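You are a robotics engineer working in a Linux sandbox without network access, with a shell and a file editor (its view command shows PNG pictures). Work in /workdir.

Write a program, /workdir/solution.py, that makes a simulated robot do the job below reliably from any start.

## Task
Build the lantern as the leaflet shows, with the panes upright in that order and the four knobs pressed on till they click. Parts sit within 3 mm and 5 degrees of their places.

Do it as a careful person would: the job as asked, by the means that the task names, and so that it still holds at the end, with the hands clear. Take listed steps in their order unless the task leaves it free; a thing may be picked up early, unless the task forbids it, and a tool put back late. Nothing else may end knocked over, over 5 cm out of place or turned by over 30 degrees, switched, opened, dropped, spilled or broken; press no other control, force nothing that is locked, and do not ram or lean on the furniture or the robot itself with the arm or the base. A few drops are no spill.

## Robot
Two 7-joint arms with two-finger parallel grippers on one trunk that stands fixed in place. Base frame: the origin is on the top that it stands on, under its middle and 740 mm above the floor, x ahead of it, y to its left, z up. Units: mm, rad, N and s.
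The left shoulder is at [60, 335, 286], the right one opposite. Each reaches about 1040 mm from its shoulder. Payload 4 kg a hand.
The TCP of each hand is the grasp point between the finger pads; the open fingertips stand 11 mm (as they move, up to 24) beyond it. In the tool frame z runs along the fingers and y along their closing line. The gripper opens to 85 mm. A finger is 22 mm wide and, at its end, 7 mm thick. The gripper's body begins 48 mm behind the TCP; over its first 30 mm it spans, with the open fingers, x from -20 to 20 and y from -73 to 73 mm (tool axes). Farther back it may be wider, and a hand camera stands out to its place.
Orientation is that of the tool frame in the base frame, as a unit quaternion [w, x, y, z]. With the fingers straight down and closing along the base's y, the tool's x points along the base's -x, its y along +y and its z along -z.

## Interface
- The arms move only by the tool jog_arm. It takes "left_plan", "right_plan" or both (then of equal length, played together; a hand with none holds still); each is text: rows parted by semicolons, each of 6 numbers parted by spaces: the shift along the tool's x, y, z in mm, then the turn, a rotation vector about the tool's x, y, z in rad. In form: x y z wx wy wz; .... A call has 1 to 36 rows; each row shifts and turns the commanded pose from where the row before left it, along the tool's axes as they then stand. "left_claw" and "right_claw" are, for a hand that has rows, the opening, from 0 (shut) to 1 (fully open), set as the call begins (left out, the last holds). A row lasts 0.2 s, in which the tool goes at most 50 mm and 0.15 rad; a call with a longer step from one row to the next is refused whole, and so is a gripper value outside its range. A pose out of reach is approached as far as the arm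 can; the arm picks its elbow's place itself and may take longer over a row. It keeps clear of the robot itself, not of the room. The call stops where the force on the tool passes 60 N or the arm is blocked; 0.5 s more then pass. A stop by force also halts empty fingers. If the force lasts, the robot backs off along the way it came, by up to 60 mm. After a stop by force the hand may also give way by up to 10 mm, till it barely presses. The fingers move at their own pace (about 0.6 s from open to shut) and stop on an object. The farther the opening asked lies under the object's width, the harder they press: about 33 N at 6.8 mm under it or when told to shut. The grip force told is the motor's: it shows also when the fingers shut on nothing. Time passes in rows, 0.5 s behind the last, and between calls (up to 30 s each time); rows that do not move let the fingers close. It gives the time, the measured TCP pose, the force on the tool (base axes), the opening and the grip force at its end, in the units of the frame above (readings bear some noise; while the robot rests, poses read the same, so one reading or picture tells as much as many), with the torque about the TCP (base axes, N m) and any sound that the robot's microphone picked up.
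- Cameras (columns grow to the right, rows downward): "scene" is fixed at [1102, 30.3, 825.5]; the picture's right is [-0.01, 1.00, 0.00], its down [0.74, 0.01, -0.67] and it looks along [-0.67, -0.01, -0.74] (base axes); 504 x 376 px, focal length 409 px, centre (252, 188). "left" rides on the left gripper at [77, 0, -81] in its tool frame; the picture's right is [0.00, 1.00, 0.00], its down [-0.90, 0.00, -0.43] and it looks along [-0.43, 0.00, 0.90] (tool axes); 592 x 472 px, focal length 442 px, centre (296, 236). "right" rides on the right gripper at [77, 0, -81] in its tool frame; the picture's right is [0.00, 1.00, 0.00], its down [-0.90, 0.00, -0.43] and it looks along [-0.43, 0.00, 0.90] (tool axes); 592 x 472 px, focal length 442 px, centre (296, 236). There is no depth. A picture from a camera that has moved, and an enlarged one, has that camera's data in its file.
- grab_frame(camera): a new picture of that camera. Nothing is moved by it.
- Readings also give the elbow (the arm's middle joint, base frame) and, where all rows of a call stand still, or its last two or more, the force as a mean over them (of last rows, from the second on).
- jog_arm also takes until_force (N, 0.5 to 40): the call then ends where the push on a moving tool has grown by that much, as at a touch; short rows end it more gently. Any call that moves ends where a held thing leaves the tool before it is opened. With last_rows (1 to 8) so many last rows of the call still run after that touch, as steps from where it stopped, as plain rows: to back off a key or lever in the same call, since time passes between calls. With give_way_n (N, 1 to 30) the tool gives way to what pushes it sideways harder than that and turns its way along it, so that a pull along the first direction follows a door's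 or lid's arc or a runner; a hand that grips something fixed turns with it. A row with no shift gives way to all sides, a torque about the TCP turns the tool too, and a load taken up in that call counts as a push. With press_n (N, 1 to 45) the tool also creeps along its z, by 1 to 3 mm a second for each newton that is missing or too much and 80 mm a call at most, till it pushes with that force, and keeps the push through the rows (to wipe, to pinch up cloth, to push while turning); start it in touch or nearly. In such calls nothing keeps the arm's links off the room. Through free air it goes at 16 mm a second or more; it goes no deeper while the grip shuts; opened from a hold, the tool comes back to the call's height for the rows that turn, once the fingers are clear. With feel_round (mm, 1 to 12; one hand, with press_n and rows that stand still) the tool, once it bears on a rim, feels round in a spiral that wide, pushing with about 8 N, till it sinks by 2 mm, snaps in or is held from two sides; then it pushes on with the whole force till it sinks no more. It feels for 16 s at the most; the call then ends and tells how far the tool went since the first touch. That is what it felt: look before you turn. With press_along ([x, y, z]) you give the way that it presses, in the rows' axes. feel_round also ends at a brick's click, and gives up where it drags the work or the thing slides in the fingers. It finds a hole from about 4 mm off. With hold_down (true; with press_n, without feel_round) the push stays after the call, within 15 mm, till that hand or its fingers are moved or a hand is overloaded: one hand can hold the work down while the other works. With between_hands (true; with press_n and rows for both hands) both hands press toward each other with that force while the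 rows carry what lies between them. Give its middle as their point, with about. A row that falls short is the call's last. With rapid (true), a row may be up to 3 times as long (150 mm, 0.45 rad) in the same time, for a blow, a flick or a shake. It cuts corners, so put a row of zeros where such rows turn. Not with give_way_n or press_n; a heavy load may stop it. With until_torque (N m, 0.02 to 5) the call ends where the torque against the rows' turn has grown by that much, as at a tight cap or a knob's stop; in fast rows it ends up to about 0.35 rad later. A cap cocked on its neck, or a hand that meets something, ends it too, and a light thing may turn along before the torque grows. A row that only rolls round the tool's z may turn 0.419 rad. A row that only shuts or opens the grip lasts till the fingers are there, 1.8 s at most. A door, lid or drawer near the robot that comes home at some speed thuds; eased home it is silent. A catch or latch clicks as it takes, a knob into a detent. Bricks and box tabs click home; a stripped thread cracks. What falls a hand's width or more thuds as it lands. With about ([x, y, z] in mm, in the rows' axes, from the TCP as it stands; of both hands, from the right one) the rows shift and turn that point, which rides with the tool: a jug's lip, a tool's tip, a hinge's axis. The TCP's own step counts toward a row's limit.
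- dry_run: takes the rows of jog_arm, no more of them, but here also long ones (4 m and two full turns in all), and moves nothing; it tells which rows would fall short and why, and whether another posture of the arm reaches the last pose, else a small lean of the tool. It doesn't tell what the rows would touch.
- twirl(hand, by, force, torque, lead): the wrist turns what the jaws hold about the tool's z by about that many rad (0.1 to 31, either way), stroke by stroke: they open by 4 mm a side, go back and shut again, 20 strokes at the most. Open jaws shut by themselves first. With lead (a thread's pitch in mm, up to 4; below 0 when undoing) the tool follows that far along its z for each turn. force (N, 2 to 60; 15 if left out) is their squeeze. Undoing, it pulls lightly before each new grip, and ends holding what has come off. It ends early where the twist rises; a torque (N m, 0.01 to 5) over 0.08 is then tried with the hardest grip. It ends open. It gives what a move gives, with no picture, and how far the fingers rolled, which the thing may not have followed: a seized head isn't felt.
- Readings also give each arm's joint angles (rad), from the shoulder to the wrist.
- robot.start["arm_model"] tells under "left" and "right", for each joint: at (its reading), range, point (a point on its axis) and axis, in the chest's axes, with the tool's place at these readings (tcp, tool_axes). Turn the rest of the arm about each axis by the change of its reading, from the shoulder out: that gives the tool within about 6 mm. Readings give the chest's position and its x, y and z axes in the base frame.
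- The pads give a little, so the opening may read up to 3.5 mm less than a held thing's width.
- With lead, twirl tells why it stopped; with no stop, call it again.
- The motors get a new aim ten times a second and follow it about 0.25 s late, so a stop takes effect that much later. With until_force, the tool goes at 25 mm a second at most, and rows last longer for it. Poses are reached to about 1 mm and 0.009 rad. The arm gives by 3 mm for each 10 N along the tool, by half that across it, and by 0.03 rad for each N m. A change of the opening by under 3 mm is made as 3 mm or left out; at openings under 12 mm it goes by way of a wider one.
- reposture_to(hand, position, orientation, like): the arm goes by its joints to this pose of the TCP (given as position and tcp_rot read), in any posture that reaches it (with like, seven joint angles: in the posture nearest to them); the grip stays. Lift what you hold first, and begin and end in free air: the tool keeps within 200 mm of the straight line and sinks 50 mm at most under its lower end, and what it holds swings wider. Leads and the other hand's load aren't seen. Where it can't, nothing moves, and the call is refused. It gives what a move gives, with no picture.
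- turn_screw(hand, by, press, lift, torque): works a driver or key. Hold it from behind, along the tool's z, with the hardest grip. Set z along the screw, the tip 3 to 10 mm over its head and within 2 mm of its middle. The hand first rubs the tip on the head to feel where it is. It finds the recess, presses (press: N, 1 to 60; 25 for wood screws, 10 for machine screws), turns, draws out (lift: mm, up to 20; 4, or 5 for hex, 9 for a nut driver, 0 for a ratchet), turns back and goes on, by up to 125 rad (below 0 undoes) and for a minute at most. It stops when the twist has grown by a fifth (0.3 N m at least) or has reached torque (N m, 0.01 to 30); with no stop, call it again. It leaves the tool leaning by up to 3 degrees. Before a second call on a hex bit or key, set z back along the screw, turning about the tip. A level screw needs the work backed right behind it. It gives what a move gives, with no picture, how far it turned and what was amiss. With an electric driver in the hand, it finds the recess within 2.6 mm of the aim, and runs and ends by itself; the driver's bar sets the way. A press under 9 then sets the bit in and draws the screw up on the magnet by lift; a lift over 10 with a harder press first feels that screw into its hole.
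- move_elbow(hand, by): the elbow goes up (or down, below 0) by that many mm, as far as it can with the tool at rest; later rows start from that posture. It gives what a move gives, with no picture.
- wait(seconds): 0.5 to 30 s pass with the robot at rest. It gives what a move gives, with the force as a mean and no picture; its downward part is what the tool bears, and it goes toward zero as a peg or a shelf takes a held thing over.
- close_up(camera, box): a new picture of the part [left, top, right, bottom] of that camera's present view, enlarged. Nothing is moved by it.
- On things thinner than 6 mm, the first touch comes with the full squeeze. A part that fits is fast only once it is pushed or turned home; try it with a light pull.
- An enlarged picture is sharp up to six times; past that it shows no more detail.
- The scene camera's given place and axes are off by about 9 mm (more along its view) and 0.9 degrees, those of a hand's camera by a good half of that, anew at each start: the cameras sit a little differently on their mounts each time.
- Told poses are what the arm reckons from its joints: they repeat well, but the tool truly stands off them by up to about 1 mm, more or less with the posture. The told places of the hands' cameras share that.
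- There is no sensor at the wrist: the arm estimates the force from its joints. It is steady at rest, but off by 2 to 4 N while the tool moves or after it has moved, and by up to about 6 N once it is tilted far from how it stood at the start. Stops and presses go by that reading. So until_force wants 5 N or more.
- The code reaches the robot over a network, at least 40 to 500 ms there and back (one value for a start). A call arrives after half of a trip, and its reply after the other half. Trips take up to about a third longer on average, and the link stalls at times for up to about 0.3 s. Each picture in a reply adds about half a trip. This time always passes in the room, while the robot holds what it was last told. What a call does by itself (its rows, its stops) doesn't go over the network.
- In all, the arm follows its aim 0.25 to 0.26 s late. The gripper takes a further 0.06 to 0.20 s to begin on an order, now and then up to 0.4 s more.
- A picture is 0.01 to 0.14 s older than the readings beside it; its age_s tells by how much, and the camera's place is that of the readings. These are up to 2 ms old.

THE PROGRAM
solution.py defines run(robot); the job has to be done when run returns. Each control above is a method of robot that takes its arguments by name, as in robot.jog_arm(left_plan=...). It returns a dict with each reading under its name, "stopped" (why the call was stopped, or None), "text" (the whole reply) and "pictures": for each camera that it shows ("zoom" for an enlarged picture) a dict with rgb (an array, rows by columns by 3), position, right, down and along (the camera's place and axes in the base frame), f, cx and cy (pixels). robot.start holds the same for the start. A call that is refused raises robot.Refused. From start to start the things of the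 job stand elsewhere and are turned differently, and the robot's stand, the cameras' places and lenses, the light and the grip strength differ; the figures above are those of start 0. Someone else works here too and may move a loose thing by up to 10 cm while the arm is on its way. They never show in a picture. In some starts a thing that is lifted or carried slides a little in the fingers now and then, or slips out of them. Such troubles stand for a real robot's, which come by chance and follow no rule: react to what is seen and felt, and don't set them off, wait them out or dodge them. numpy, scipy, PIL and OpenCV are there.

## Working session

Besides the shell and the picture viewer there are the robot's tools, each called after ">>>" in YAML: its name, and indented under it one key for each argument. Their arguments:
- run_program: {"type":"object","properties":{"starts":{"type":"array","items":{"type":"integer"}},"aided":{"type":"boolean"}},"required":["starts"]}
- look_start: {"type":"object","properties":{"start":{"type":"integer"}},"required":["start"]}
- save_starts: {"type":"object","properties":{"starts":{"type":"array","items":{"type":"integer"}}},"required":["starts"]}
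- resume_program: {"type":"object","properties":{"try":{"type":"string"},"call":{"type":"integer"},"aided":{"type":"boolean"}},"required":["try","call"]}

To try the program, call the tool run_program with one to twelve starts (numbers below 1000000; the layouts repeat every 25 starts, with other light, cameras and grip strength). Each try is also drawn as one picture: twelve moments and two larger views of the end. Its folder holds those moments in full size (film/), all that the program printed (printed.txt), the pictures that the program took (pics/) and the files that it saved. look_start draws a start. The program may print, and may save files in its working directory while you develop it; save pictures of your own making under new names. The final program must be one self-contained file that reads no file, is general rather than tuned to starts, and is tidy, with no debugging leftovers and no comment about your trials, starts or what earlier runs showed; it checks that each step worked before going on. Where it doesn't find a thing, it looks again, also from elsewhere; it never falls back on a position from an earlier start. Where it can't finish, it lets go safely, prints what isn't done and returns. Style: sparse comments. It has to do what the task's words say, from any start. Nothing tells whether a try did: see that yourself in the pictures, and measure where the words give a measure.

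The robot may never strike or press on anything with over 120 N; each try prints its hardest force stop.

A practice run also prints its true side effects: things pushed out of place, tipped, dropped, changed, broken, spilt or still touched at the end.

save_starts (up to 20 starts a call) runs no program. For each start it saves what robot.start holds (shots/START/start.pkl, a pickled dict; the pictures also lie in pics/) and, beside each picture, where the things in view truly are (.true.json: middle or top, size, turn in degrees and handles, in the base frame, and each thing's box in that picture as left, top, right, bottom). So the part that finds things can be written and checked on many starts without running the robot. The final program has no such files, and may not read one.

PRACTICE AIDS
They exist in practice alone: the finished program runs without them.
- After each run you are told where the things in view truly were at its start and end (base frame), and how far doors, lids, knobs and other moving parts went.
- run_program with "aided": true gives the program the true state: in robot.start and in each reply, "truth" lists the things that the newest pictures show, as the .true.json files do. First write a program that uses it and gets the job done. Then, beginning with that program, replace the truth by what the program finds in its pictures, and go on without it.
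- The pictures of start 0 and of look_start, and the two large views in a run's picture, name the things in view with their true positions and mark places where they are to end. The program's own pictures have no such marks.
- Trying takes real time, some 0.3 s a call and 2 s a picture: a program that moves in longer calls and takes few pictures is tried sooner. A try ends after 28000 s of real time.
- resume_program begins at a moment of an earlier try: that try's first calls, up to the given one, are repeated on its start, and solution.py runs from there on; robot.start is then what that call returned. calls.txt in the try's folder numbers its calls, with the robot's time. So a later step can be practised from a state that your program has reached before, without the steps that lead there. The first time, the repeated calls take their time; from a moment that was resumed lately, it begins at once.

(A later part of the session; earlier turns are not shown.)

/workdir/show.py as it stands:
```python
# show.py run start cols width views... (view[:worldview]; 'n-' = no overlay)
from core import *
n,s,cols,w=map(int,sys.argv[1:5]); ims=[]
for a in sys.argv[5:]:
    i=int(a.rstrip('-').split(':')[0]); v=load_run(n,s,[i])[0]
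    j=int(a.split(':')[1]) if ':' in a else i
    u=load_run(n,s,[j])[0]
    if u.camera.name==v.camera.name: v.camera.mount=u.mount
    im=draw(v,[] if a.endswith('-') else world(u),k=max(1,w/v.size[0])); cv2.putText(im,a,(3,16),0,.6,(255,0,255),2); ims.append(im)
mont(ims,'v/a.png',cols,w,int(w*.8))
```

```bash
cd /workdir && cat src/e_bench.py
```

```text
# ---------------------------------------------------------------- finding things

def look_alikes(shape):
    """The poses, in its own frame, for which a part is easily mistaken."""
    core = Z * shape.inside[:, 2].mean()
    if shape is POST:
        turns = [q.R @ turn(X * flip) for q in QUARTERS for flip in (0, np.pi)]
    elif shape is KNOB:
        turns = [swing(Z, np.array(axis)) for axis in itertools.product((0, 1, -1), repeat=3) if any(axis)]
    elif shape.name == 'lantern':
        turns = [q.R for q in QUARTERS]
    elif shape in PANES:
        turns = [tilted(angle).R for angle in (0, 90, 180, 270)]
    else:
        turns = [np.eye(3)] + [turn(X * np.pi)] * (shape is TEALIGHT)
    poses = [Pose(core - R @ core, R) for R in turns]
    return (poses + [Pose(Z * by) for by in (-17, -9, 9, 17) if shape is POST]
            + [poses[1].shifted((x, 0, z)) for x, z in 12 * CORNERS if shape in PANES])


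def headroom(thing, others):
    """How far the thing floats over what could bear it, or below 0 how far it is sunk in; a tenon doesn't count."""
    hull = thing.shape.hull
    return gaps(thing.pose @ hull[hull[:, 2] >= 0], others).min()


def likeliest(guesses, views, others):
    """Fits each guess to the views, the better ones again. Gives the best and the share of its edges that match."""
    def improve(guess, scale):
        twists, reach = (loose(2, 220 / guess.shape.radius), 5) if guess.shape in STEPS else (level(5, 2, 1), 12)
        share = fit([guess], views, twists * scale, reach * scale, others)
        unborne = np.clip(abs(headroom(guess, others)) - 3, 0, 8)
        grooves = grooved(guess, views, others) if guess.shape is POST else 0
        motif = upright_motif(guess, views, others) if guess.shape in MARKS else 0
        return share + 0.5 * filled(guess, views, others) + grooves + 0.3 * motif - 0.03 * unborne, share, guess

    if not guesses:
        return None, 0.0
    for scale, keep in ((1, 8), (0.7, 4), (0.45, 2), (0.3, 1)):
        results = sorted((improve(guess, scale) for guess in guesses), key=lambda result: -result[0])[:keep]
        guesses = [guess for _, _, guess in results]
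    return guesses[0], results[0][1]


def identify(guess, proposals, views, others):
    """As likeliest, but it goes on with fresh proposals, and poses like the best one, till the match is good."""
    shape = guess.shape
    best, share = likeliest([guess] + proposals(2), views, others)
    for count in (0, 0, 6, 0, 6, 0):
        changes = look_alikes(shape) + [Pose(shape.centre).twisted(twist) @ Pose(-shape.centre)
                                        for twist in rng.normal(0, 6, (4 * count, 6)) / np.repeat([1, 0.6 * shape.radius], 3)]
        rivals = [Thing(shape, best.pose @ change) for change in changes]
        rivals += [Thing(shape, Pose(best.centre - shape.centre))] * (shape in (KNOB, TEALIGHT))
        for rival in rivals * (shape in (KNOB, TEALIGHT)):
            rival.pose = rival.pose.shifted(-Z * np.clip(headroom(rival, others), -10, 10))
        before = share
        best, share = likeliest([best] + rivals + (proposals(count) if count else []), views, others)
        hopeless = share < 0.5 and filled(best, views, others) < 0.3
        if hopeless or shape not in STEPS or (0.72 if shape in PANES + [FRAME] else 0.57) < share < before + 0.04:
            break
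    return best, share


class Bench:
    """What is known of the table, and the looking that keeps it true."""

    def __init__(self, robot):
        self.arms = [Arm(robot, 'right'), Arm(robot, 'left')]
        self.scene = Camera(robot, 'scene')
        self.things, self.built, self.boards = [], [], []
        self.picture, self.views = None, []  # of the whole table, and of the thing last inspected
        self.unknown = 280.0  # how high things may stand that have not been found yet

    def trunk(self):
        return [rod(47, 0, 340, *arm.chain.foot[:2]) for arm in self.arms] + [rod(55, 0, 120), rod(36, 0, 700)]

    def others(self, *things):
        return solids_of([t for t in self.things if t not in things])

    def obstacles(self, *things):
        idle = [s for arm in self.arms if arm is not self.arm for s in arm.solids()]
        roof = [box((0, -700, -1), (1200, 700, self.unknown))]
        return self.others(self.arm.load, *things) + self.trunk() + idle + roof

    def overview(self, points=None, border=15.0):
        view = self.scene.shoot(points, border)
        view.blockers = [s for arm in self.arms for s in arm.solids()]
        return view

    def home(self, arm):
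        return arm.chain.from_polar([450, 0.5 * np.sign(arm.chain.foot[1]), 400, 0, 0, 0])

    def rise(self, arm):
        high = arm.chain.from_polar(arm.chain.raised(arm.chain.polar(arm.tool), 400))
        arm.retreat(Z, -arm.tool.z)
        arm.glide(high, 40, 0)

    def unfold(self):
        for arm in self.arms:
            self.rise(arm)
        for arm in self.arms[::-1]:
            arm.reposture(self.home(arm))

    def straighten(self, tolerance):
        """Where the joints have wandered from the plain posture, goes home and takes that again. Tells whether it did."""
        arm = self.arm
        if abs(arm.joints - arm.chain.sketch(arm.tool)[2])[:6].max() < tolerance:
            return False
        if not arm.travel(self.home(arm), self.obstacles()):
            self.rise(arm)
        arm.reposture(self.home(arm))
        return True

    def travel(self, goal, width=None):
        def arrives():
            return self.arm.travel(goal, self.obstacles(), width)

        return arrives() or (self.straighten(0.6) and arrives())

    def go(self, goal, width=None):
        if not self.travel(goal, width):
            raise Trouble(f'the {self.arm.name} arm found no free way')

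    def use(self, arm):
        if arm is not self.arm:
            self.go(self.home(self.arm))
            self.arm = arm
        if not arm.calibrated:
            self.calibrate()

    def turn_to(self, point):
        """Takes the right arm, unless the point is far from it and much nearer to the left one."""
        right, left = (norm(flat(point) - arm.chain.foot) for arm in self.arms)
        self.use(self.arms[int(right > max(left, 700) + 90)])

    def vantage(self, point, distance, spin=0, lean=0, aside=0.0):
        """The tool's pose from which its camera sees the point, a little aside of the picture's middle."""
        R = turn(Z * bearing(point - self.arm.chain.foot)) @ turn(Y * lean * DEG) @ turn(Z * spin * DEG) @ HAND_DOWN
        return Pose(point - R @ (LENS @ (distance * unit(np.array([aside, -0.12, 1])))), R)

    def can_stand(self, tool):
        solids = self.obstacles()
        return clearance(self.arm.bulk(FULL_OPEN), tool, solids) > 25 and self.arm.chain.reaches(tool, solids)

    def view_from(self, tools, points=None, border=25.0):
        """A picture from the first of the tool's poses that the arm can take, in a list; else an empty list."""
        for tool in itertools.islice(filter(self.can_stand, tools), 5):
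            if self.travel(tool, None if self.arm.load else FULL_OPEN):
                return [self.arm.look(points, border).without(self.arm.load.solids if self.arm.load else [])]
        return []

    def views_of(self, thing, count, border=25.0):
        """Pictures of the thing from different sides, with as little as possible in the way."""
        arm, views, centre = self.arm, [], thing.centre
        points = thing.pose @ thing.shape.inside[:30]
        near = [s for s in self.others(thing) + self.trunk() if s.distance(centre[None])[0] < 150]
        hand = finger_solids(arm.width) + Thing(arm.load.shape, arm.grip).solids if arm.load else finger_solids(FULL_OPEN)
        distance = 130 + 1.7 * (thing.shape.radius + border)
        choices = []
        for farther, *angles in itertools.product((1, 1.25, 1.6), (0, -50, 50, -100, 100, 180), (0, -20, 20, -40), (0, -0.36, 0.36)):
            tool = self.vantage(centre, distance * farther, *angles)
            sight = arm.sight(tool)
            covered = hidden(points, sight.pose.p, near + [s.at(tool) for s in hand]).mean()
            edge_on = max(0, 1 - np.linalg.svd(np.cross(points - points.mean(0), unit(centre - sight.pose.p)))[1][1] / 50)
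            unseen = covered + edge_on - sight.shows(thing.corners, 15).mean()
            choices.append((3 * farther + 6 * unseen + 0.3 * arm.chain.effort(tool), tool))

        def cost(choice):
            own, tool = choice
            alike = sum(max(0, 1 - between(tool @ LENS.p - centre, v.pose.p - centre) / (38 * DEG)) for v in views)
            return own + 6 * alike + twist_between(tool, arm.aim) + norm(tool.p - arm.aim.p) / 1000

        for _ in range(count):
            views += self.view_from([tool for _, tool in sorted(choices, key=cost)], thing.corners, border)
        return views

    def rests(self, shape):
        """The ways in which a loose part may lie on the mat, a board or the lantern."""
        floors = [0, 9, 16, DECK] + [DECK + BODY + FRAME_THICK] * (len(self.built) > 5)
        turns = [turn(X * lean * DEG) for lean in ((0, 0, 0, 45) if shape is FRAME else (0, 0, 45, 90, 90, 140))]
        turns += [turn(X * lean * DEG) @ tilted(90).R for lean in (0, 45) if shape in PANES]
        return [Pose(Z * (floor - (shape.hull @ R[2]).min()), R) for R in turns for floor in floors]

    def vacant(self, points, *things):
        return (gaps(points + Z * 0.1, self.others(*things, *self.boards) + self.trunk(), 5) > 1) & (points[:, 0] > -60)

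    def could_lie(self, shape, points, *things):
        """Whether a thing not yet accounted for could have its middle at these points."""
        propped = gaps(points, self.others(*things), shape.radius) < np.minimum(shape.radius, points[:, 2] - 1)
        return self.vacant(points, *things) & (propped | (points[:, 2] < 30) | (shape not in STEPS))

    def inspect(self, thing, ways=None, border=25.0, again=True):
        """Looks closely where the thing is thought to be and settles its pose. Tells whether it is there."""
        def allowed(points):
            return (norm(points - core, axis=1) < border + 0.5 * shape.radius) & self.could_lie(shape, points, thing)

        def proposals(keep):
            return propose(shape, views, ways or self.rests(shape), allowed, keep, 0 if ways else 1.5)

        shape, core, others = thing.shape, thing.pose @ thing.shape.inside.mean(0), self.others(thing)
        count = 1 if not self.arm.calibrated else 3 if shape in (KNOB, POST) or thing.lean > 30 * DEG else 2
        self.views = views = self.views_of(thing, count, border)
        if not views:
            return False
        if self.arm.calibrated:
            best, share = identify(Thing(shape, thing.pose), proposals, views, others)
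        else:
            (best,), share = max((locate([t], views[0], others) for t in [thing] + proposals(2)), key=lambda result: result[1])
        coloured = filled(best, views, others)
        cut_off = norm(best.centre - thing.centre) > 12 and not all(view.shows(best.corners).all() for view in views)
        if again and cut_off and coloured > 0.3 and not ways:
            thing.pose = best.pose
            return self.inspect(thing, ways, border, False)
        if share < (0.51 if shape in (KNOB, TEALIGHT, BASE) else 0.42) or coloured < (0.15 if share > 0.68 else 0.35):
            return False
        if shape in STEPS and self.vacant(best.pose @ shape.inside + Z * 2, thing).mean() < 0.4:
            return False
        if shape in (TEALIGHT, KNOB) and best.lean < 7 * DEG:
            displace([best], Pose(best.centre, swing(best.pose.z, Z)) @ Pose(-best.centre))
        if shape in PANES:
            best.pose = best.pose.shifted(-Z * np.clip(headroom(best, solids_of(self.boards)), -2, 0) * (best.lean > 30 * DEG))
            best.pose = best.pose @ UPENDED if best.lean > 165 * DEG else best.pose
        thing.pose = best.pose if self.arm.calibrated else standing(flat(best.pose.p), bearing(best.pose.x))
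        return True

    def glance(self, point):
        return self.view_from(self.vantage(point, far, 0, lean) for far in (480, 580, 400) for lean in (0, -20, -40))

    def glances(self, near):
        """Fresh pictures, first round the given places and then of the whole table."""
        for point in near:
            yield self.views_of(Thing(KNOB, Pose(flat(point) + Z * 16)), 2, 160)
        yield [self.overview()]
        for reach, angle in ((200, 0), (200, 70), (450, 55), (450, 25), (450, -5), (750, 5), (750, 25), (750, 45)):
            yield self.glance(self.arm.chain.foot + reach * heading(-angle * DEG * np.sign(self.arm.chain.foot[1])))

    def sightings(self, shape, views, keep, ways=None):
        """Where the views suggest a thing of this shape that is not accounted for yet."""
        def allowed(points):
            return self.could_lie(shape, points) & (inset(points, table) > -30)

        table = table_outline([self.scene.sight] + views)
        floors = [t for t in self.things if t.shape.colour in ('board', 'brown') and t.shape.colour != shape.colour]
        known = [s.grown(2) for s in self.others(*floors) + self.trunk()]
        return propose(shape, [v.without(known, None if ways else table) for v in views], ways or self.rests(shape), allowed, keep)

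    def find(self, shape, views=(), near=(), ways=None):
        """Finds a thing of this shape that is not accounted for yet."""
        def merit(thing):
            best, share = likeliest(copies([thing]), pictures, self.others())
            return share + 0.5 * filled(best, pictures, self.others())

        checked = []
        for pictures in itertools.chain([list(views)], self.glances(near)):
            things = [thing for thing in self.sightings(shape, pictures, 2 if ways else 7, ways)
                      if sum(norm(thing.centre - point) < 25 for point in checked) < 2]
            for thing in things if ways else sorted(things, key=merit, reverse=True)[:2]:
                checked.append(thing.centre)
                if self.inspect(thing, ways, 40):
                    self.things.append(thing)
                    return thing
        raise Trouble(f'no {shape.name} was found')

    def relocate(self):
        """Finds the lantern again after it was moved."""
        base, unknown = self.built[0], self.unknown
        shape = assembly('lantern', 'brown', copies(self.built, base.pose.inv()))
        self.things = [t for t in self.things if t not in self.built]
        self.unknown = max(unknown, shape.corners[:, 2].max())
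        try:
            found = self.find(shape, [self.overview(base.corners, 150)], [base.centre], [Pose()])
            self.things.remove(found)
            displace(self.built, found.pose @ base.pose.inv())
        finally:
            self.things += self.built
            self.unknown = unknown

    def calibrate(self):
        """Measures the hand camera's mount on the lantern."""
        arm, base = self.arm, self.built[0]
        corners = np.vstack([t.corners for t in self.built])
        middle, close = flat(base.centre) + Z * corners[:, 2].mean(), 235 + corners[:, 2].max()
        views = []
        for spin, aside, farther in ((0, -0.36, 120), (0, 0.36, 120), (110, 0, 0), (40, -0.2, 0), (-40, 0.2, 0), (-110, 0, 0)):
            ways = itertools.product((0, -15, -30, -45), (0, 50, 100, 150))
            views += self.view_from((self.vantage(middle, close + farther + more, spin, lean, aside) for lean, more in ways), corners)
        for _ in range(2):
            misses = calibrate(arm.camera, self.built, views, self.others(*self.built))
        if misses is None or len(misses) < 5 or misses.max() > 0.9:
            arm.camera.mount = Pose()
            self.relocate()
            raise Trouble(f'the {arm.name} camera could not be measured')
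        arm.calibrated = True

    def add_rack(self, shape, picture):
        rack = self.find(shape, [picture], ways=[Pose()])
        rack.shape = POST_BOARD if shape is POST_RACK else PANE_BOARD
        self.boards.append(rack)
        return rack.pose

    def add_leaflet(self, views):
        """Finds the leaflet on its stand, which faces the work."""
        self.things = [t for t in self.things if t.shape is not LEAFLET]
        guesses = [likeliest([t], views, [])[0] for t in self.sightings(LEAFLET, views, 8, [LEAFLET_REST])
                   if flat(self.built[0].centre - t.centre) @ t.pose.z > 0 and filled(t, views) > 0.42]
        if not guesses:
            raise Trouble('no leaflet was found')
        self.things.append(max(guesses, key=lambda t: likeness(LEAFLET, t.pose, views) + filled(t, views)))
        return self.things[-1]

    def survey(self):
        self.things, self.built, self.boards, self.unknown = [], [], [], 280.0
        self.picture = picture = self.overview()
        base = self.find(BASE, [picture], ways=[Pose()])
        self.built.append(base)
        align(picture, [base], 0, 1.2)
        leaflet = self.add_leaflet([picture])
        above = self.glance(leaflet.centre)
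        self.add_leaflet([picture] + above)
        self.unknown = 125.0
        self.calibrate()
        align(picture, [base], 0, 0.6)
        self.add_leaflet([picture] + above)

        pose = self.add_rack(PANE_RACK, picture)
        orders = [[Thing(shape, pose @ slot) for shape, slot in zip(PANES, slots)] for slots in itertools.permutations(SLOTS)]
        self.things += max(orders, key=lambda panes: sum(filled(t, self.views) for t in panes))
        self.things += self.sightings(FRAME, self.views + [picture], 1)
        pose = self.add_rack(POST_RACK, picture)
        self.things += [Thing(POST, pose @ hole) for hole in HOLES]
        align(picture, self.things, 4, 0.2)
        self.things += self.sightings(TEALIGHT, self.views + [picture], 1)
        self.things += self.sightings(KNOB, self.views, 4)
        self.unknown = 0.0
```

```bash
cd /workdir && cat src/c_vision.py
```

```text
# ---------------------------------------------------------------- seeing

# Hue (degrees) and saturation: no, full, full and no membership; then the least brightness.
COLOURS = {
    'brown': ((-5, 10, 28, 33), (0.06, 0.14, 1, 2), 0.0),
    'wood': ((22, 27, 42, 50), (0.24, 0.34, 1, 2), 0.1),
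    'glare': ((40, 46, 66, 74), (0.09, 0.14, 0.34, 0.42), 0.74),
    'gold': ((33, 39, 62, 80), (0.3, 0.45, 1, 2), 0.12),
    'paper': ((-190, -180, 180, 190), (-1, 0, 0.13, 0.22), 0.6),
    'white': ((-190, -180, 180, 190), (-1, 0, 0.13, 0.22), 0.72),
    'mat': ((140, 155, 190, 200), (0.12, 0.2, 1, 2), 0.12),
    'pink': ((295, 310, 348, 358), (0.06, 0.14, 1, 2), 0.2),
    'yellow': ((40, 45, 62, 70), (0.3, 0.45, 1, 2), 0.25),
    'green': ((85, 100, 138, 150), (0.15, 0.25, 1, 2), 0.18),
    'blue': ((192, 200, 225, 240), (0.2, 0.35, 1, 2), 0.25),
}
BLENDS = {'tan': ('wood', 'glare'), 'stained': [shape.colour for shape in PANES]}


class Camera:
    def __init__(self, robot, name):
        self.robot, self.name = robot, name
        self.mount = Pose()  # where it truly sits, relative to its told place
        self.sight = View(robot.start['pictures'][name], self)

    def shoot(self, points=None, border=12.0):
        """A picture, enlarged to the points and a border (mm) round them if any are given."""
        sight = self.sight
        if points is not None:
            pixels = sight.project(points)
            pad = border * sight.f / norm(points.mean(0) - sight.pose.p)
            low, high = (pixels.min(0) - pad).clip(0, sight.size), (pixels.max(0) + pad).clip(0, sight.size)
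            zoom = min(5.0, *(sight.size / np.maximum(high - low, 1)))
            if zoom > 1.15:
                half = sight.size / zoom / 2
                middle = np.clip((low + high) / 2, half, sight.size - half)
                reply = self.robot.close_up(camera=self.name, box=[int(v) for v in np.r_[middle - half, middle + half]])
                return View(reply['pictures']['zoom'], self)
        return View(self.robot.grab_frame(camera=self.name)['pictures'][self.name], self)


class View:
    def __init__(self, picture, camera):
        self.rgb, self.camera, self.f = np.asarray(picture['rgb']), camera, picture['f']
        u, _, vt = np.linalg.svd(np.c_[picture['right'], picture['down'], picture['along']])
        self.told = Pose(picture['position'], u @ vt)
        self.middle = np.array([picture['cx'], picture['cy']]) - 0.5
        self.size = np.array(self.rgb.shape[1::-1])
        self.blockers, self.table, self.maps = [], None, {}

    pose = property(lambda self: self.told @ self.camera.mount)

    def without(self, solids, table=None):
        """The view less the solids and, with the table's outline, less what lies beyond that."""
        view = copy.copy(self)
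        view.blockers, view.table, view.maps = self.blockers + solids, table, {}
        return view

    def project(self, points):
        q = self.pose.local(points)
        return self.middle + self.f * q[..., :2] / np.maximum(q[..., 2:], 1.0)

    def rays(self, pixels):
        return np.c_[(pixels - self.middle) / self.f, np.ones(len(pixels))] @ self.pose.R.T

    def ground(self, pixels):
        rays = self.rays(pixels)
        return self.pose.p - rays * self.pose.p[2] / np.minimum(rays[:, 2:], -0.05)

    def shows(self, points, border=2):
        pixels = self.project(points)
        return ((pixels > border) & (pixels < self.size - 1 - border)).all(-1)

    def layer(self, name):
        """The picture in Lab or HSV, its unblocked part, its lines (as doubled angles) or the membership of a colour."""
        if name in self.maps:
            return self.maps[name]
        if name == 'lab':
            out = cv2.cvtColor(self.rgb.astype(np.float32) / 255, cv2.COLOR_RGB2Lab) * np.float32([1, 1.3, 1.3])
        elif name == 'light':
            out = self.layer('lab')[..., 0]
        elif name == 'hsv':
            out = cv2.cvtColor(cv2.GaussianBlur(self.rgb.astype(np.float32) / 255, (0, 0), 0.8), cv2.COLOR_RGB2HSV)
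        elif name == 'open':
            rows, columns = np.mgrid[2:self.size[1]:4, 2:self.size[0]:4]
            pixels = np.c_[columns.ravel(), rows.ravel()]
            free = ~hidden(self.pose.p + 3000 * self.rays(pixels), self.pose.p, self.blockers)
            if self.table is not None:
                free &= inset(self.ground(pixels), self.table) > 0
            free = ndimage.minimum_filter(free.reshape(rows.shape), 3)
            out = cv2.resize(free.astype(np.float32), tuple(map(int, self.size)), interpolation=cv2.INTER_NEAREST)
        elif name == 'lines':
            lab = cv2.GaussianBlur(self.layer('lab'), (0, 0), 0.7)
            slope = ((np.gradient(lab, axis=0) - 1j * np.gradient(lab, axis=1)) ** 2).sum(2)
            out = ndimage.gaussian_filter(slope / (abs(slope) + 25) * self.layer('open'), 1.8)
        elif name == 'board':
            out = self.layer('open') - self.layer('mat')
        elif name in BLENDS:
            out = np.max([self.layer(colour) for colour in BLENDS[name]], axis=0)
        else:
            hues, saturations, dark = COLOURS[name]
            h, s, v = cv2.split(self.layer('hsv'))
            h = (h - np.mean(hues) + 180) % 360 - 180 + np.mean(hues)
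            out = (np.interp(h, hues, (0, 1, 1, 0)) * np.interp(s, saturations, (0, 1, 1, 0))
                   * np.interp(v, (dark - 0.08, dark + 0.08), (0, 1))).astype(np.float32) * self.layer('open')
        self.maps[name] = out
        return out

    def sample(self, points, *names):
        pixels = np.rint(self.project(points)).astype(int)
        shown = ((pixels >= 0) & (pixels < self.size)).all(-1)
        pixels[~shown] = 0
        return [self.layer(name)[pixels[..., 1], pixels[..., 0]] * shown for name in names]

    def probe(self, edges, reach):
        """Looks across each edge for steps in colour: their offsets (mm), their strengths and the way across."""
        pose = self.pose
        points = edges[:, :3]
        across = unit(np.cross(edges[:, 3:], points - pose.p))
        pixels = self.project(points)
        along = unit(self.project(points + 0.1 * edges[:, 3:]) - pixels)
        normal = along[:, ::-1] * (1, -1)
        scale = ((self.project(points + 0.1 * across) - pixels) * normal).sum(1) / 0.1
        span = np.ceil(min(reach * np.median(abs(scale)), 70)) + 4
        steps = np.arange(-span, span + 0.1, 0.5)
        strip = 0
        for side in (-1, 0, 1):
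            grid = ((pixels + side * along)[:, None] + steps[:, None] * normal[:, None]).astype(np.float32)
            strip = strip + cv2.remap(self.layer('lab'), grid, None, cv2.INTER_LINEAR, borderMode=cv2.BORDER_REPLICATE)
        slope = norm(ndimage.gaussian_filter1d(strip / 3, 1.8, axis=1, order=1), axis=2) * 2
        before, here, after = slope[:, :-2], slope[:, 1:-1], slope[:, 2:]
        peaks = here * ((here >= before) & (here > after))
        best = np.argsort(-peaks, axis=1)[:, :5]
        fine = steps[1:-1] + 0.25 * (after - before) / np.maximum(2 * here - before - after, 1e-6)
        height = np.take_along_axis(peaks, best, 1)
        nearby = np.take_along_axis(ndimage.maximum_filter1d(here, 21, axis=1), best, 1)
        strength = height ** 2 / (height ** 2 + 1.5 ** 2) * height / (nearby + 1e-6)
        offsets = np.take_along_axis(fine, best, 1).clip(-span, span) / scale[:, None]
        return offsets, strength, across, 1 / abs(scale)


def visible(things, view, others=()):
    eye = view.pose.p
    edges = np.vstack([moved(t.shape.outline(t.pose.local(eye)), t.pose) for t in things])
    edges = edges[view.shows(edges[:, :3]) & (norm(np.cross(edges[:, 3:], unit(edges[:, :3] - eye)), axis=1) > 0.1)]
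    return edges[~hidden(edges[:, :3], eye, solids_of(things) + list(others) + view.blockers)]


def agree(slopes, offsets, strengths, pixel, reach, tries):
    """The small move (in units of doubt) that lays most model edges on picture edges, and the share that it lays there."""
    def support(moves, width):
        miss = (offsets - (moves @ slopes.T)[..., None]) / np.hypot(width, 0.7 * pixel)[:, None]
        return strengths * np.exp(-0.5 * miss.astype(np.float32) ** 2)

    def merit(moves, width):
        return support(moves, width).max(2).mean(1) - 0.004 * (moves ** 2).sum(1)

    count = slopes.shape[1]
    moves = np.vstack([np.zeros(count), rng.normal(0, 0.8, (tries, count))])
    moves = moves[np.r_[0, np.argsort(-merit(moves, reach / 7))[:min(tries, 8)]]]
    for width in np.geomspace(max(reach / 4, 0.25), 0.15, 8):
        weights = support(moves, width)
        wanted = offsets[np.arange(len(offsets)), weights.argmax(2)]
        weights = weights.max(2) / (width ** 2 + 0.5 * pixel ** 2) / 8
        normal = np.einsum('mn,ni,nj->mij', weights, slopes, slopes) + np.eye(count)
        moves = np.linalg.solve(normal, ((weights * wanted) @ slopes)[..., None])[..., 0]
    best = moves[merit(moves, 0.2).argmax()]
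    return best, float(support(best[None], 0.3).max(2).mean())


def fit(things, views, twists, reach, others=(), pivot=None):
    """Moves the things as one until their edges lie on those in the views. Gives the share of edges that match."""
    share = 0.0
    for part, tries in ((1, 300), (0.4, 0)):
        centre = things[0].centre if pivot is None else pivot
        rows = []
        for view in views:
            edges = visible(things, view, others)
            if len(edges):
                edges = edges[np.linspace(0, len(edges) - 1, min(len(edges), 1200 // len(views))).astype(int)]
                offsets, strengths, across, pixel = view.probe(edges, reach * part)
                rows.append((np.c_[across, np.cross(edges[:, :3] - centre, across)] @ twists.T, offsets, strengths, pixel))
        if sum(len(row[0]) for row in rows) < 12:
            return 0.0
        move, share = agree(*map(np.concatenate, zip(*rows)), reach * part, tries)
        displace(things, Pose(centre).twisted(move @ twists) @ Pose(-centre))
    return share


def level(shift, yaw, lift=0.3):
    return freedom([X * shift, Y * shift, Z * lift], [Z * yaw * DEG])


def loose(shift, angle):
    return freedom(np.eye(3) * shift, np.eye(3) * angle * DEG)


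def coverage(points, colour, views):
    """How much of each set of points has the colour, over the views that show it."""
    hits = seen = 0
    for view in views:
        member, shown = view.sample(points, colour, 'open')
        hits, seen = hits + member.sum(-1), seen + shown.sum(-1)
    return hits / np.maximum(seen, 0.7 * points.shape[-2] * min(len(views), 2))


def table_outline(views):
    """The sides of the hull round the large patches of mat in the views."""
    points = []
    for view in views:
        labels = ndimage.label(ndimage.binary_opening(ndimage.binary_closing(view.layer('mat') > 0.5), iterations=2))[0]
        sizes = np.bincount(labels[labels > 0], minlength=1)
        points.append(view.ground(np.argwhere(sizes[labels] > 0.15 * sizes.max())[:, ::-1]))
    return ConvexHull(np.vstack(points)[:, :2]).equations


def inset(points, outline):
    return -(points[:, :2] @ outline[:, :2].T + outline[:, 2]).max(1)


def likeness(shape, poses, views, count=120):
    """How well the colours and lines of the views speak for the shape in each of the poses."""
    marks = sum(weight * coverage(poses @ points[:count], colour, views) for (colour, weight), points in shape.cues.items())
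    edges = shape.edges[::len(shape.edges) // count + 1]
    points, ahead = poses @ edges[:, :3], poses @ (edges[:, :3] + edges[:, 3:])
    for view in views:
        way = unit(view.project(ahead) - view.project(points)) @ (1, -1j)
        marks += (view.sample(points, 'lines')[0] * way ** 2).real.mean(-1) * 1.5 / len(views)
    return marks


def propose(shape, views, rests, allowed, keep, tumble=0.0):
    """Poses in which the shape, resting in one of the given ways, fills a patch of its colour; the likeliest first."""
    def spun(turns, angles):
        return Rotation.from_rotvec(angles).as_matrix() @ turns

    core, n = shape.inside.mean(0), 40000
    places, turns = [np.zeros((0, 3))], [np.zeros((0, 3, 3))]
    for view in views:
        pixels = np.argwhere(view.layer(shape.colour) > 0.5)[:, ::-1]
        if len(pixels):
            rays = view.rays(rng.choice(pixels, n))
            which = rng.integers(len(rests), size=n)
            R = spun(np.array([r.R for r in rests])[which], np.outer(rng.uniform(-np.pi, np.pi, n), Z))
            arms = np.einsum('nij,nj->ni', R, rng.choice(shape.inside, n))
            drop = np.array([r.p[2] for r in rests])[which] + arms[:, 2] - view.pose.p[2]
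            p = view.pose.p + rays * (drop / np.minimum(rays[:, 2], -0.05))[:, None] - arms
            good = np.flatnonzero(allowed(p + R @ core))[:12000 // len(views)]
            places.append(p[good])
            turns.append(R[good])
    places, turns = np.concatenate(places), np.concatenate(turns)
    if not len(places):
        return []
    order = np.argsort(-likeness(shape, Pose(places, turns), views, 50))
    cells = np.floor(np.c_[(places + turns @ core)[:, :2] / max(0.4 * shape.radius, 25), turns[:, :2, 0], turns[:, 2, 2] + 0.5])
    best = order[np.sort(np.unique(cells[order], axis=0, return_index=True)[1])[:20 + 12 * keep]]
    places, turns = places[best], turns[best]
    for size in np.geomspace(0.3, 0.015, 14):
        noise = rng.normal(0, size, (len(places), 16, 6)) * np.linspace(0, 1, 16)[:, None]
        noise = noise.reshape(-1, 6) * (1, 1, tumble / 8, tumble, tumble, 1.5 + tumble)
        p, R = places.repeat(16, 0), turns.repeat(16, 0)
        Rs = spun(R, noise[:, 3:])
        ps = p + (R - Rs) @ core + noise[:, :3] * shape.radius * 0.6
        marks = likeness(shape, Pose(ps, Rs), views).reshape(-1, 16)
        best = 16 * np.arange(len(places)) + marks.argmax(1)
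        places, turns = ps[best], Rs[best]
    found = []
    for k in np.argsort(-marks.max(1)):
        pose = Pose(places[k], turns[k])
        if marks[k].max() > 0.1 and all(norm(pose @ core - other.pose @ core) > 17 for other in found):
            found.append(Thing(shape, pose))
    return found[:keep]


def filled(thing, views, others=()):
    """The share of the thing's unhidden body that has its colour."""
    hits = seen = 0
    for view in views:
        points = thing.pose @ thing.shape.inside
        member, shown = view.sample(points[~hidden(points, view.pose.p, others)], thing.shape.colour, 'open')
        hits, seen = hits + member.sum(), seen + shown.sum()
    return hits / max(seen, 20)


def grooved(post, views, others):
    """How well dark stripes on the post's faces, and their lack, agree with where its grooves should be."""
    strips = np.array([[(8.1, y, z) for z in range(8, 96, 4)] for y in (0, -4.8, 4.8)])
    total = 0.0
    for view, (quarter, sign) in itertools.product(views, zip(QUARTERS, (1, 1, -1, -1))):
        face = post.pose @ quarter
        light, shown = view.sample(face @ strips, 'light', 'open')
        clear = shown.all(0) & ~hidden(face @ strips[0], view.pose.p, others)
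        if between(face.x, view.pose.p - post.centre) < 81 * DEG and clear.sum() > 6:
            darker = np.median(1 - light[0, clear] / (light[1:, clear].min(0) + 1))
            total += sign * np.clip(darker - 0.13, -0.08, 0.08)
    return total


def upright_motif(pane, views, others):
    """How well the motif agrees with which end of the pane is taken for its top, from -1 to 1."""
    spots = np.array([(side * x, 0, z) for x, z in MARKS[pane.shape] for side in (-1, 1)])
    total = 0.0
    for view in views:
        face = spots + Y * 1.5 * np.sign(pane.pose.local(view.pose.p)[1])
        pairs = pane.pose @ np.array([face, UPENDED @ face])
        light, shown = view.sample(pairs, 'light', 'open')
        clear = shown.all(0) & ~hidden(pairs.reshape(-1, 3), view.pose.p, others).reshape(2, -1).any(0)
        total += np.mean(np.clip((light[0] - light[1]) / 10, -1, 1) * clear) / len(views)
    return total


def locate(things, view, others=()):
    """Fits copies of the things to a view whose camera may sit well off its told place. Gives them and the match."""
    best = (things, 0.0)
    for scatter in (0, 5, 5, 8, 8, 8, 12, 12, 12, 12, 16, 16):
        trial = copies(things, Pose(rng.normal(0, scatter, 3)))
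        fit(trial, [view], level(6, 2, 7), 14, others)
        fit(trial, [view], loose(2, 0.5), 4, others)
        best = max(best, (trial, fit(trial, [view], loose(1, 0.5), 2, others)), key=lambda result: result[1])
        if best[1] > 0.65:
            break
    return best


def calibrate(camera, things, views, others=()):
    """Finds the camera's mount from views of things that stood still. Gives the mismatch (mm) of each view."""
    first = things[0].pose
    seen = []
    for view in views:
        trial, share = locate(things, view, others)
        if share > 0.45:
            edges = visible(trial, view, others)[:, :3]
            seen.append((view, trial[0].pose.local(edges), view.project(edges)))
    if len(seen) < 4:
        return None

    def misses(x):
        camera.mount = Pose().twisted(x[:6])
        pose = first.twisted(np.r_[x[6:8], -first.p[2], 0, 0, x[8]])
        return pose, [(v.project(pose @ p) - pixels).ravel() * norm(v.pose.p - pose.p) / v.f / len(p) ** 0.5
                      for v, p, pixels in seen]

    doubt = np.r_[[5] * 3, [0.01] * 3, 50, 50, 1]
    x = least_squares(lambda x: np.concatenate(misses(x)[1] + [0.1 * x / doubt]), np.zeros(9), x_scale=doubt).x
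    pose, left = misses(x)
    displace(things, pose @ first.inv())
    return np.array([norm(miss) for miss in left])


def align(view, things, shift, angle, others=()):
    """Corrects the place of the view's camera so that it sees the things where they are known to be."""
    eye, trial = view.pose, copies(things)
    reach = 2.5 * angle * DEG * norm(eye.p - things[0].centre)
    share = fit(trial, [view], freedom(turns=eye.R.T * angle * DEG), reach, others, eye.p)
    if shift:
        share = fit(trial, [view], loose(shift, shift / 20), 2 * shift, others)
    if share > 0.3:
        view.camera.mount = view.told.inv() @ things[0].pose @ trial[0].pose.inv() @ eye
    return share > 0.3
```

```bash
cd /workdir && python3 show.py 25 153 2 760 0- 2- 16- 16:18 && cat runs/025_start153/calls.txt | head -20 | cut -c1-200
```

```text
1 0.1 s dry_run
2 2.3 s jog_arm
3 3.3 s jog_arm
4 3.4 s dry_run
5 5.6 s jog_arm
6 6.6 s jog_arm
7 15.0 s reposture_to
8 22.9 s reposture_to
9 23.0 s grab_frame
10 24.0 s dry_run
11 28.6 s jog_arm
12 28.7 s close_up
13 29.6 s grab_frame
14 30.5 s dry_run
15 33.5 s jog_arm
16 33.6 s close_up
17 38.3 s dry_run
18 40.9 s jog_arm
19 41.0 s close_up
20 41.1 s dry_run
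```

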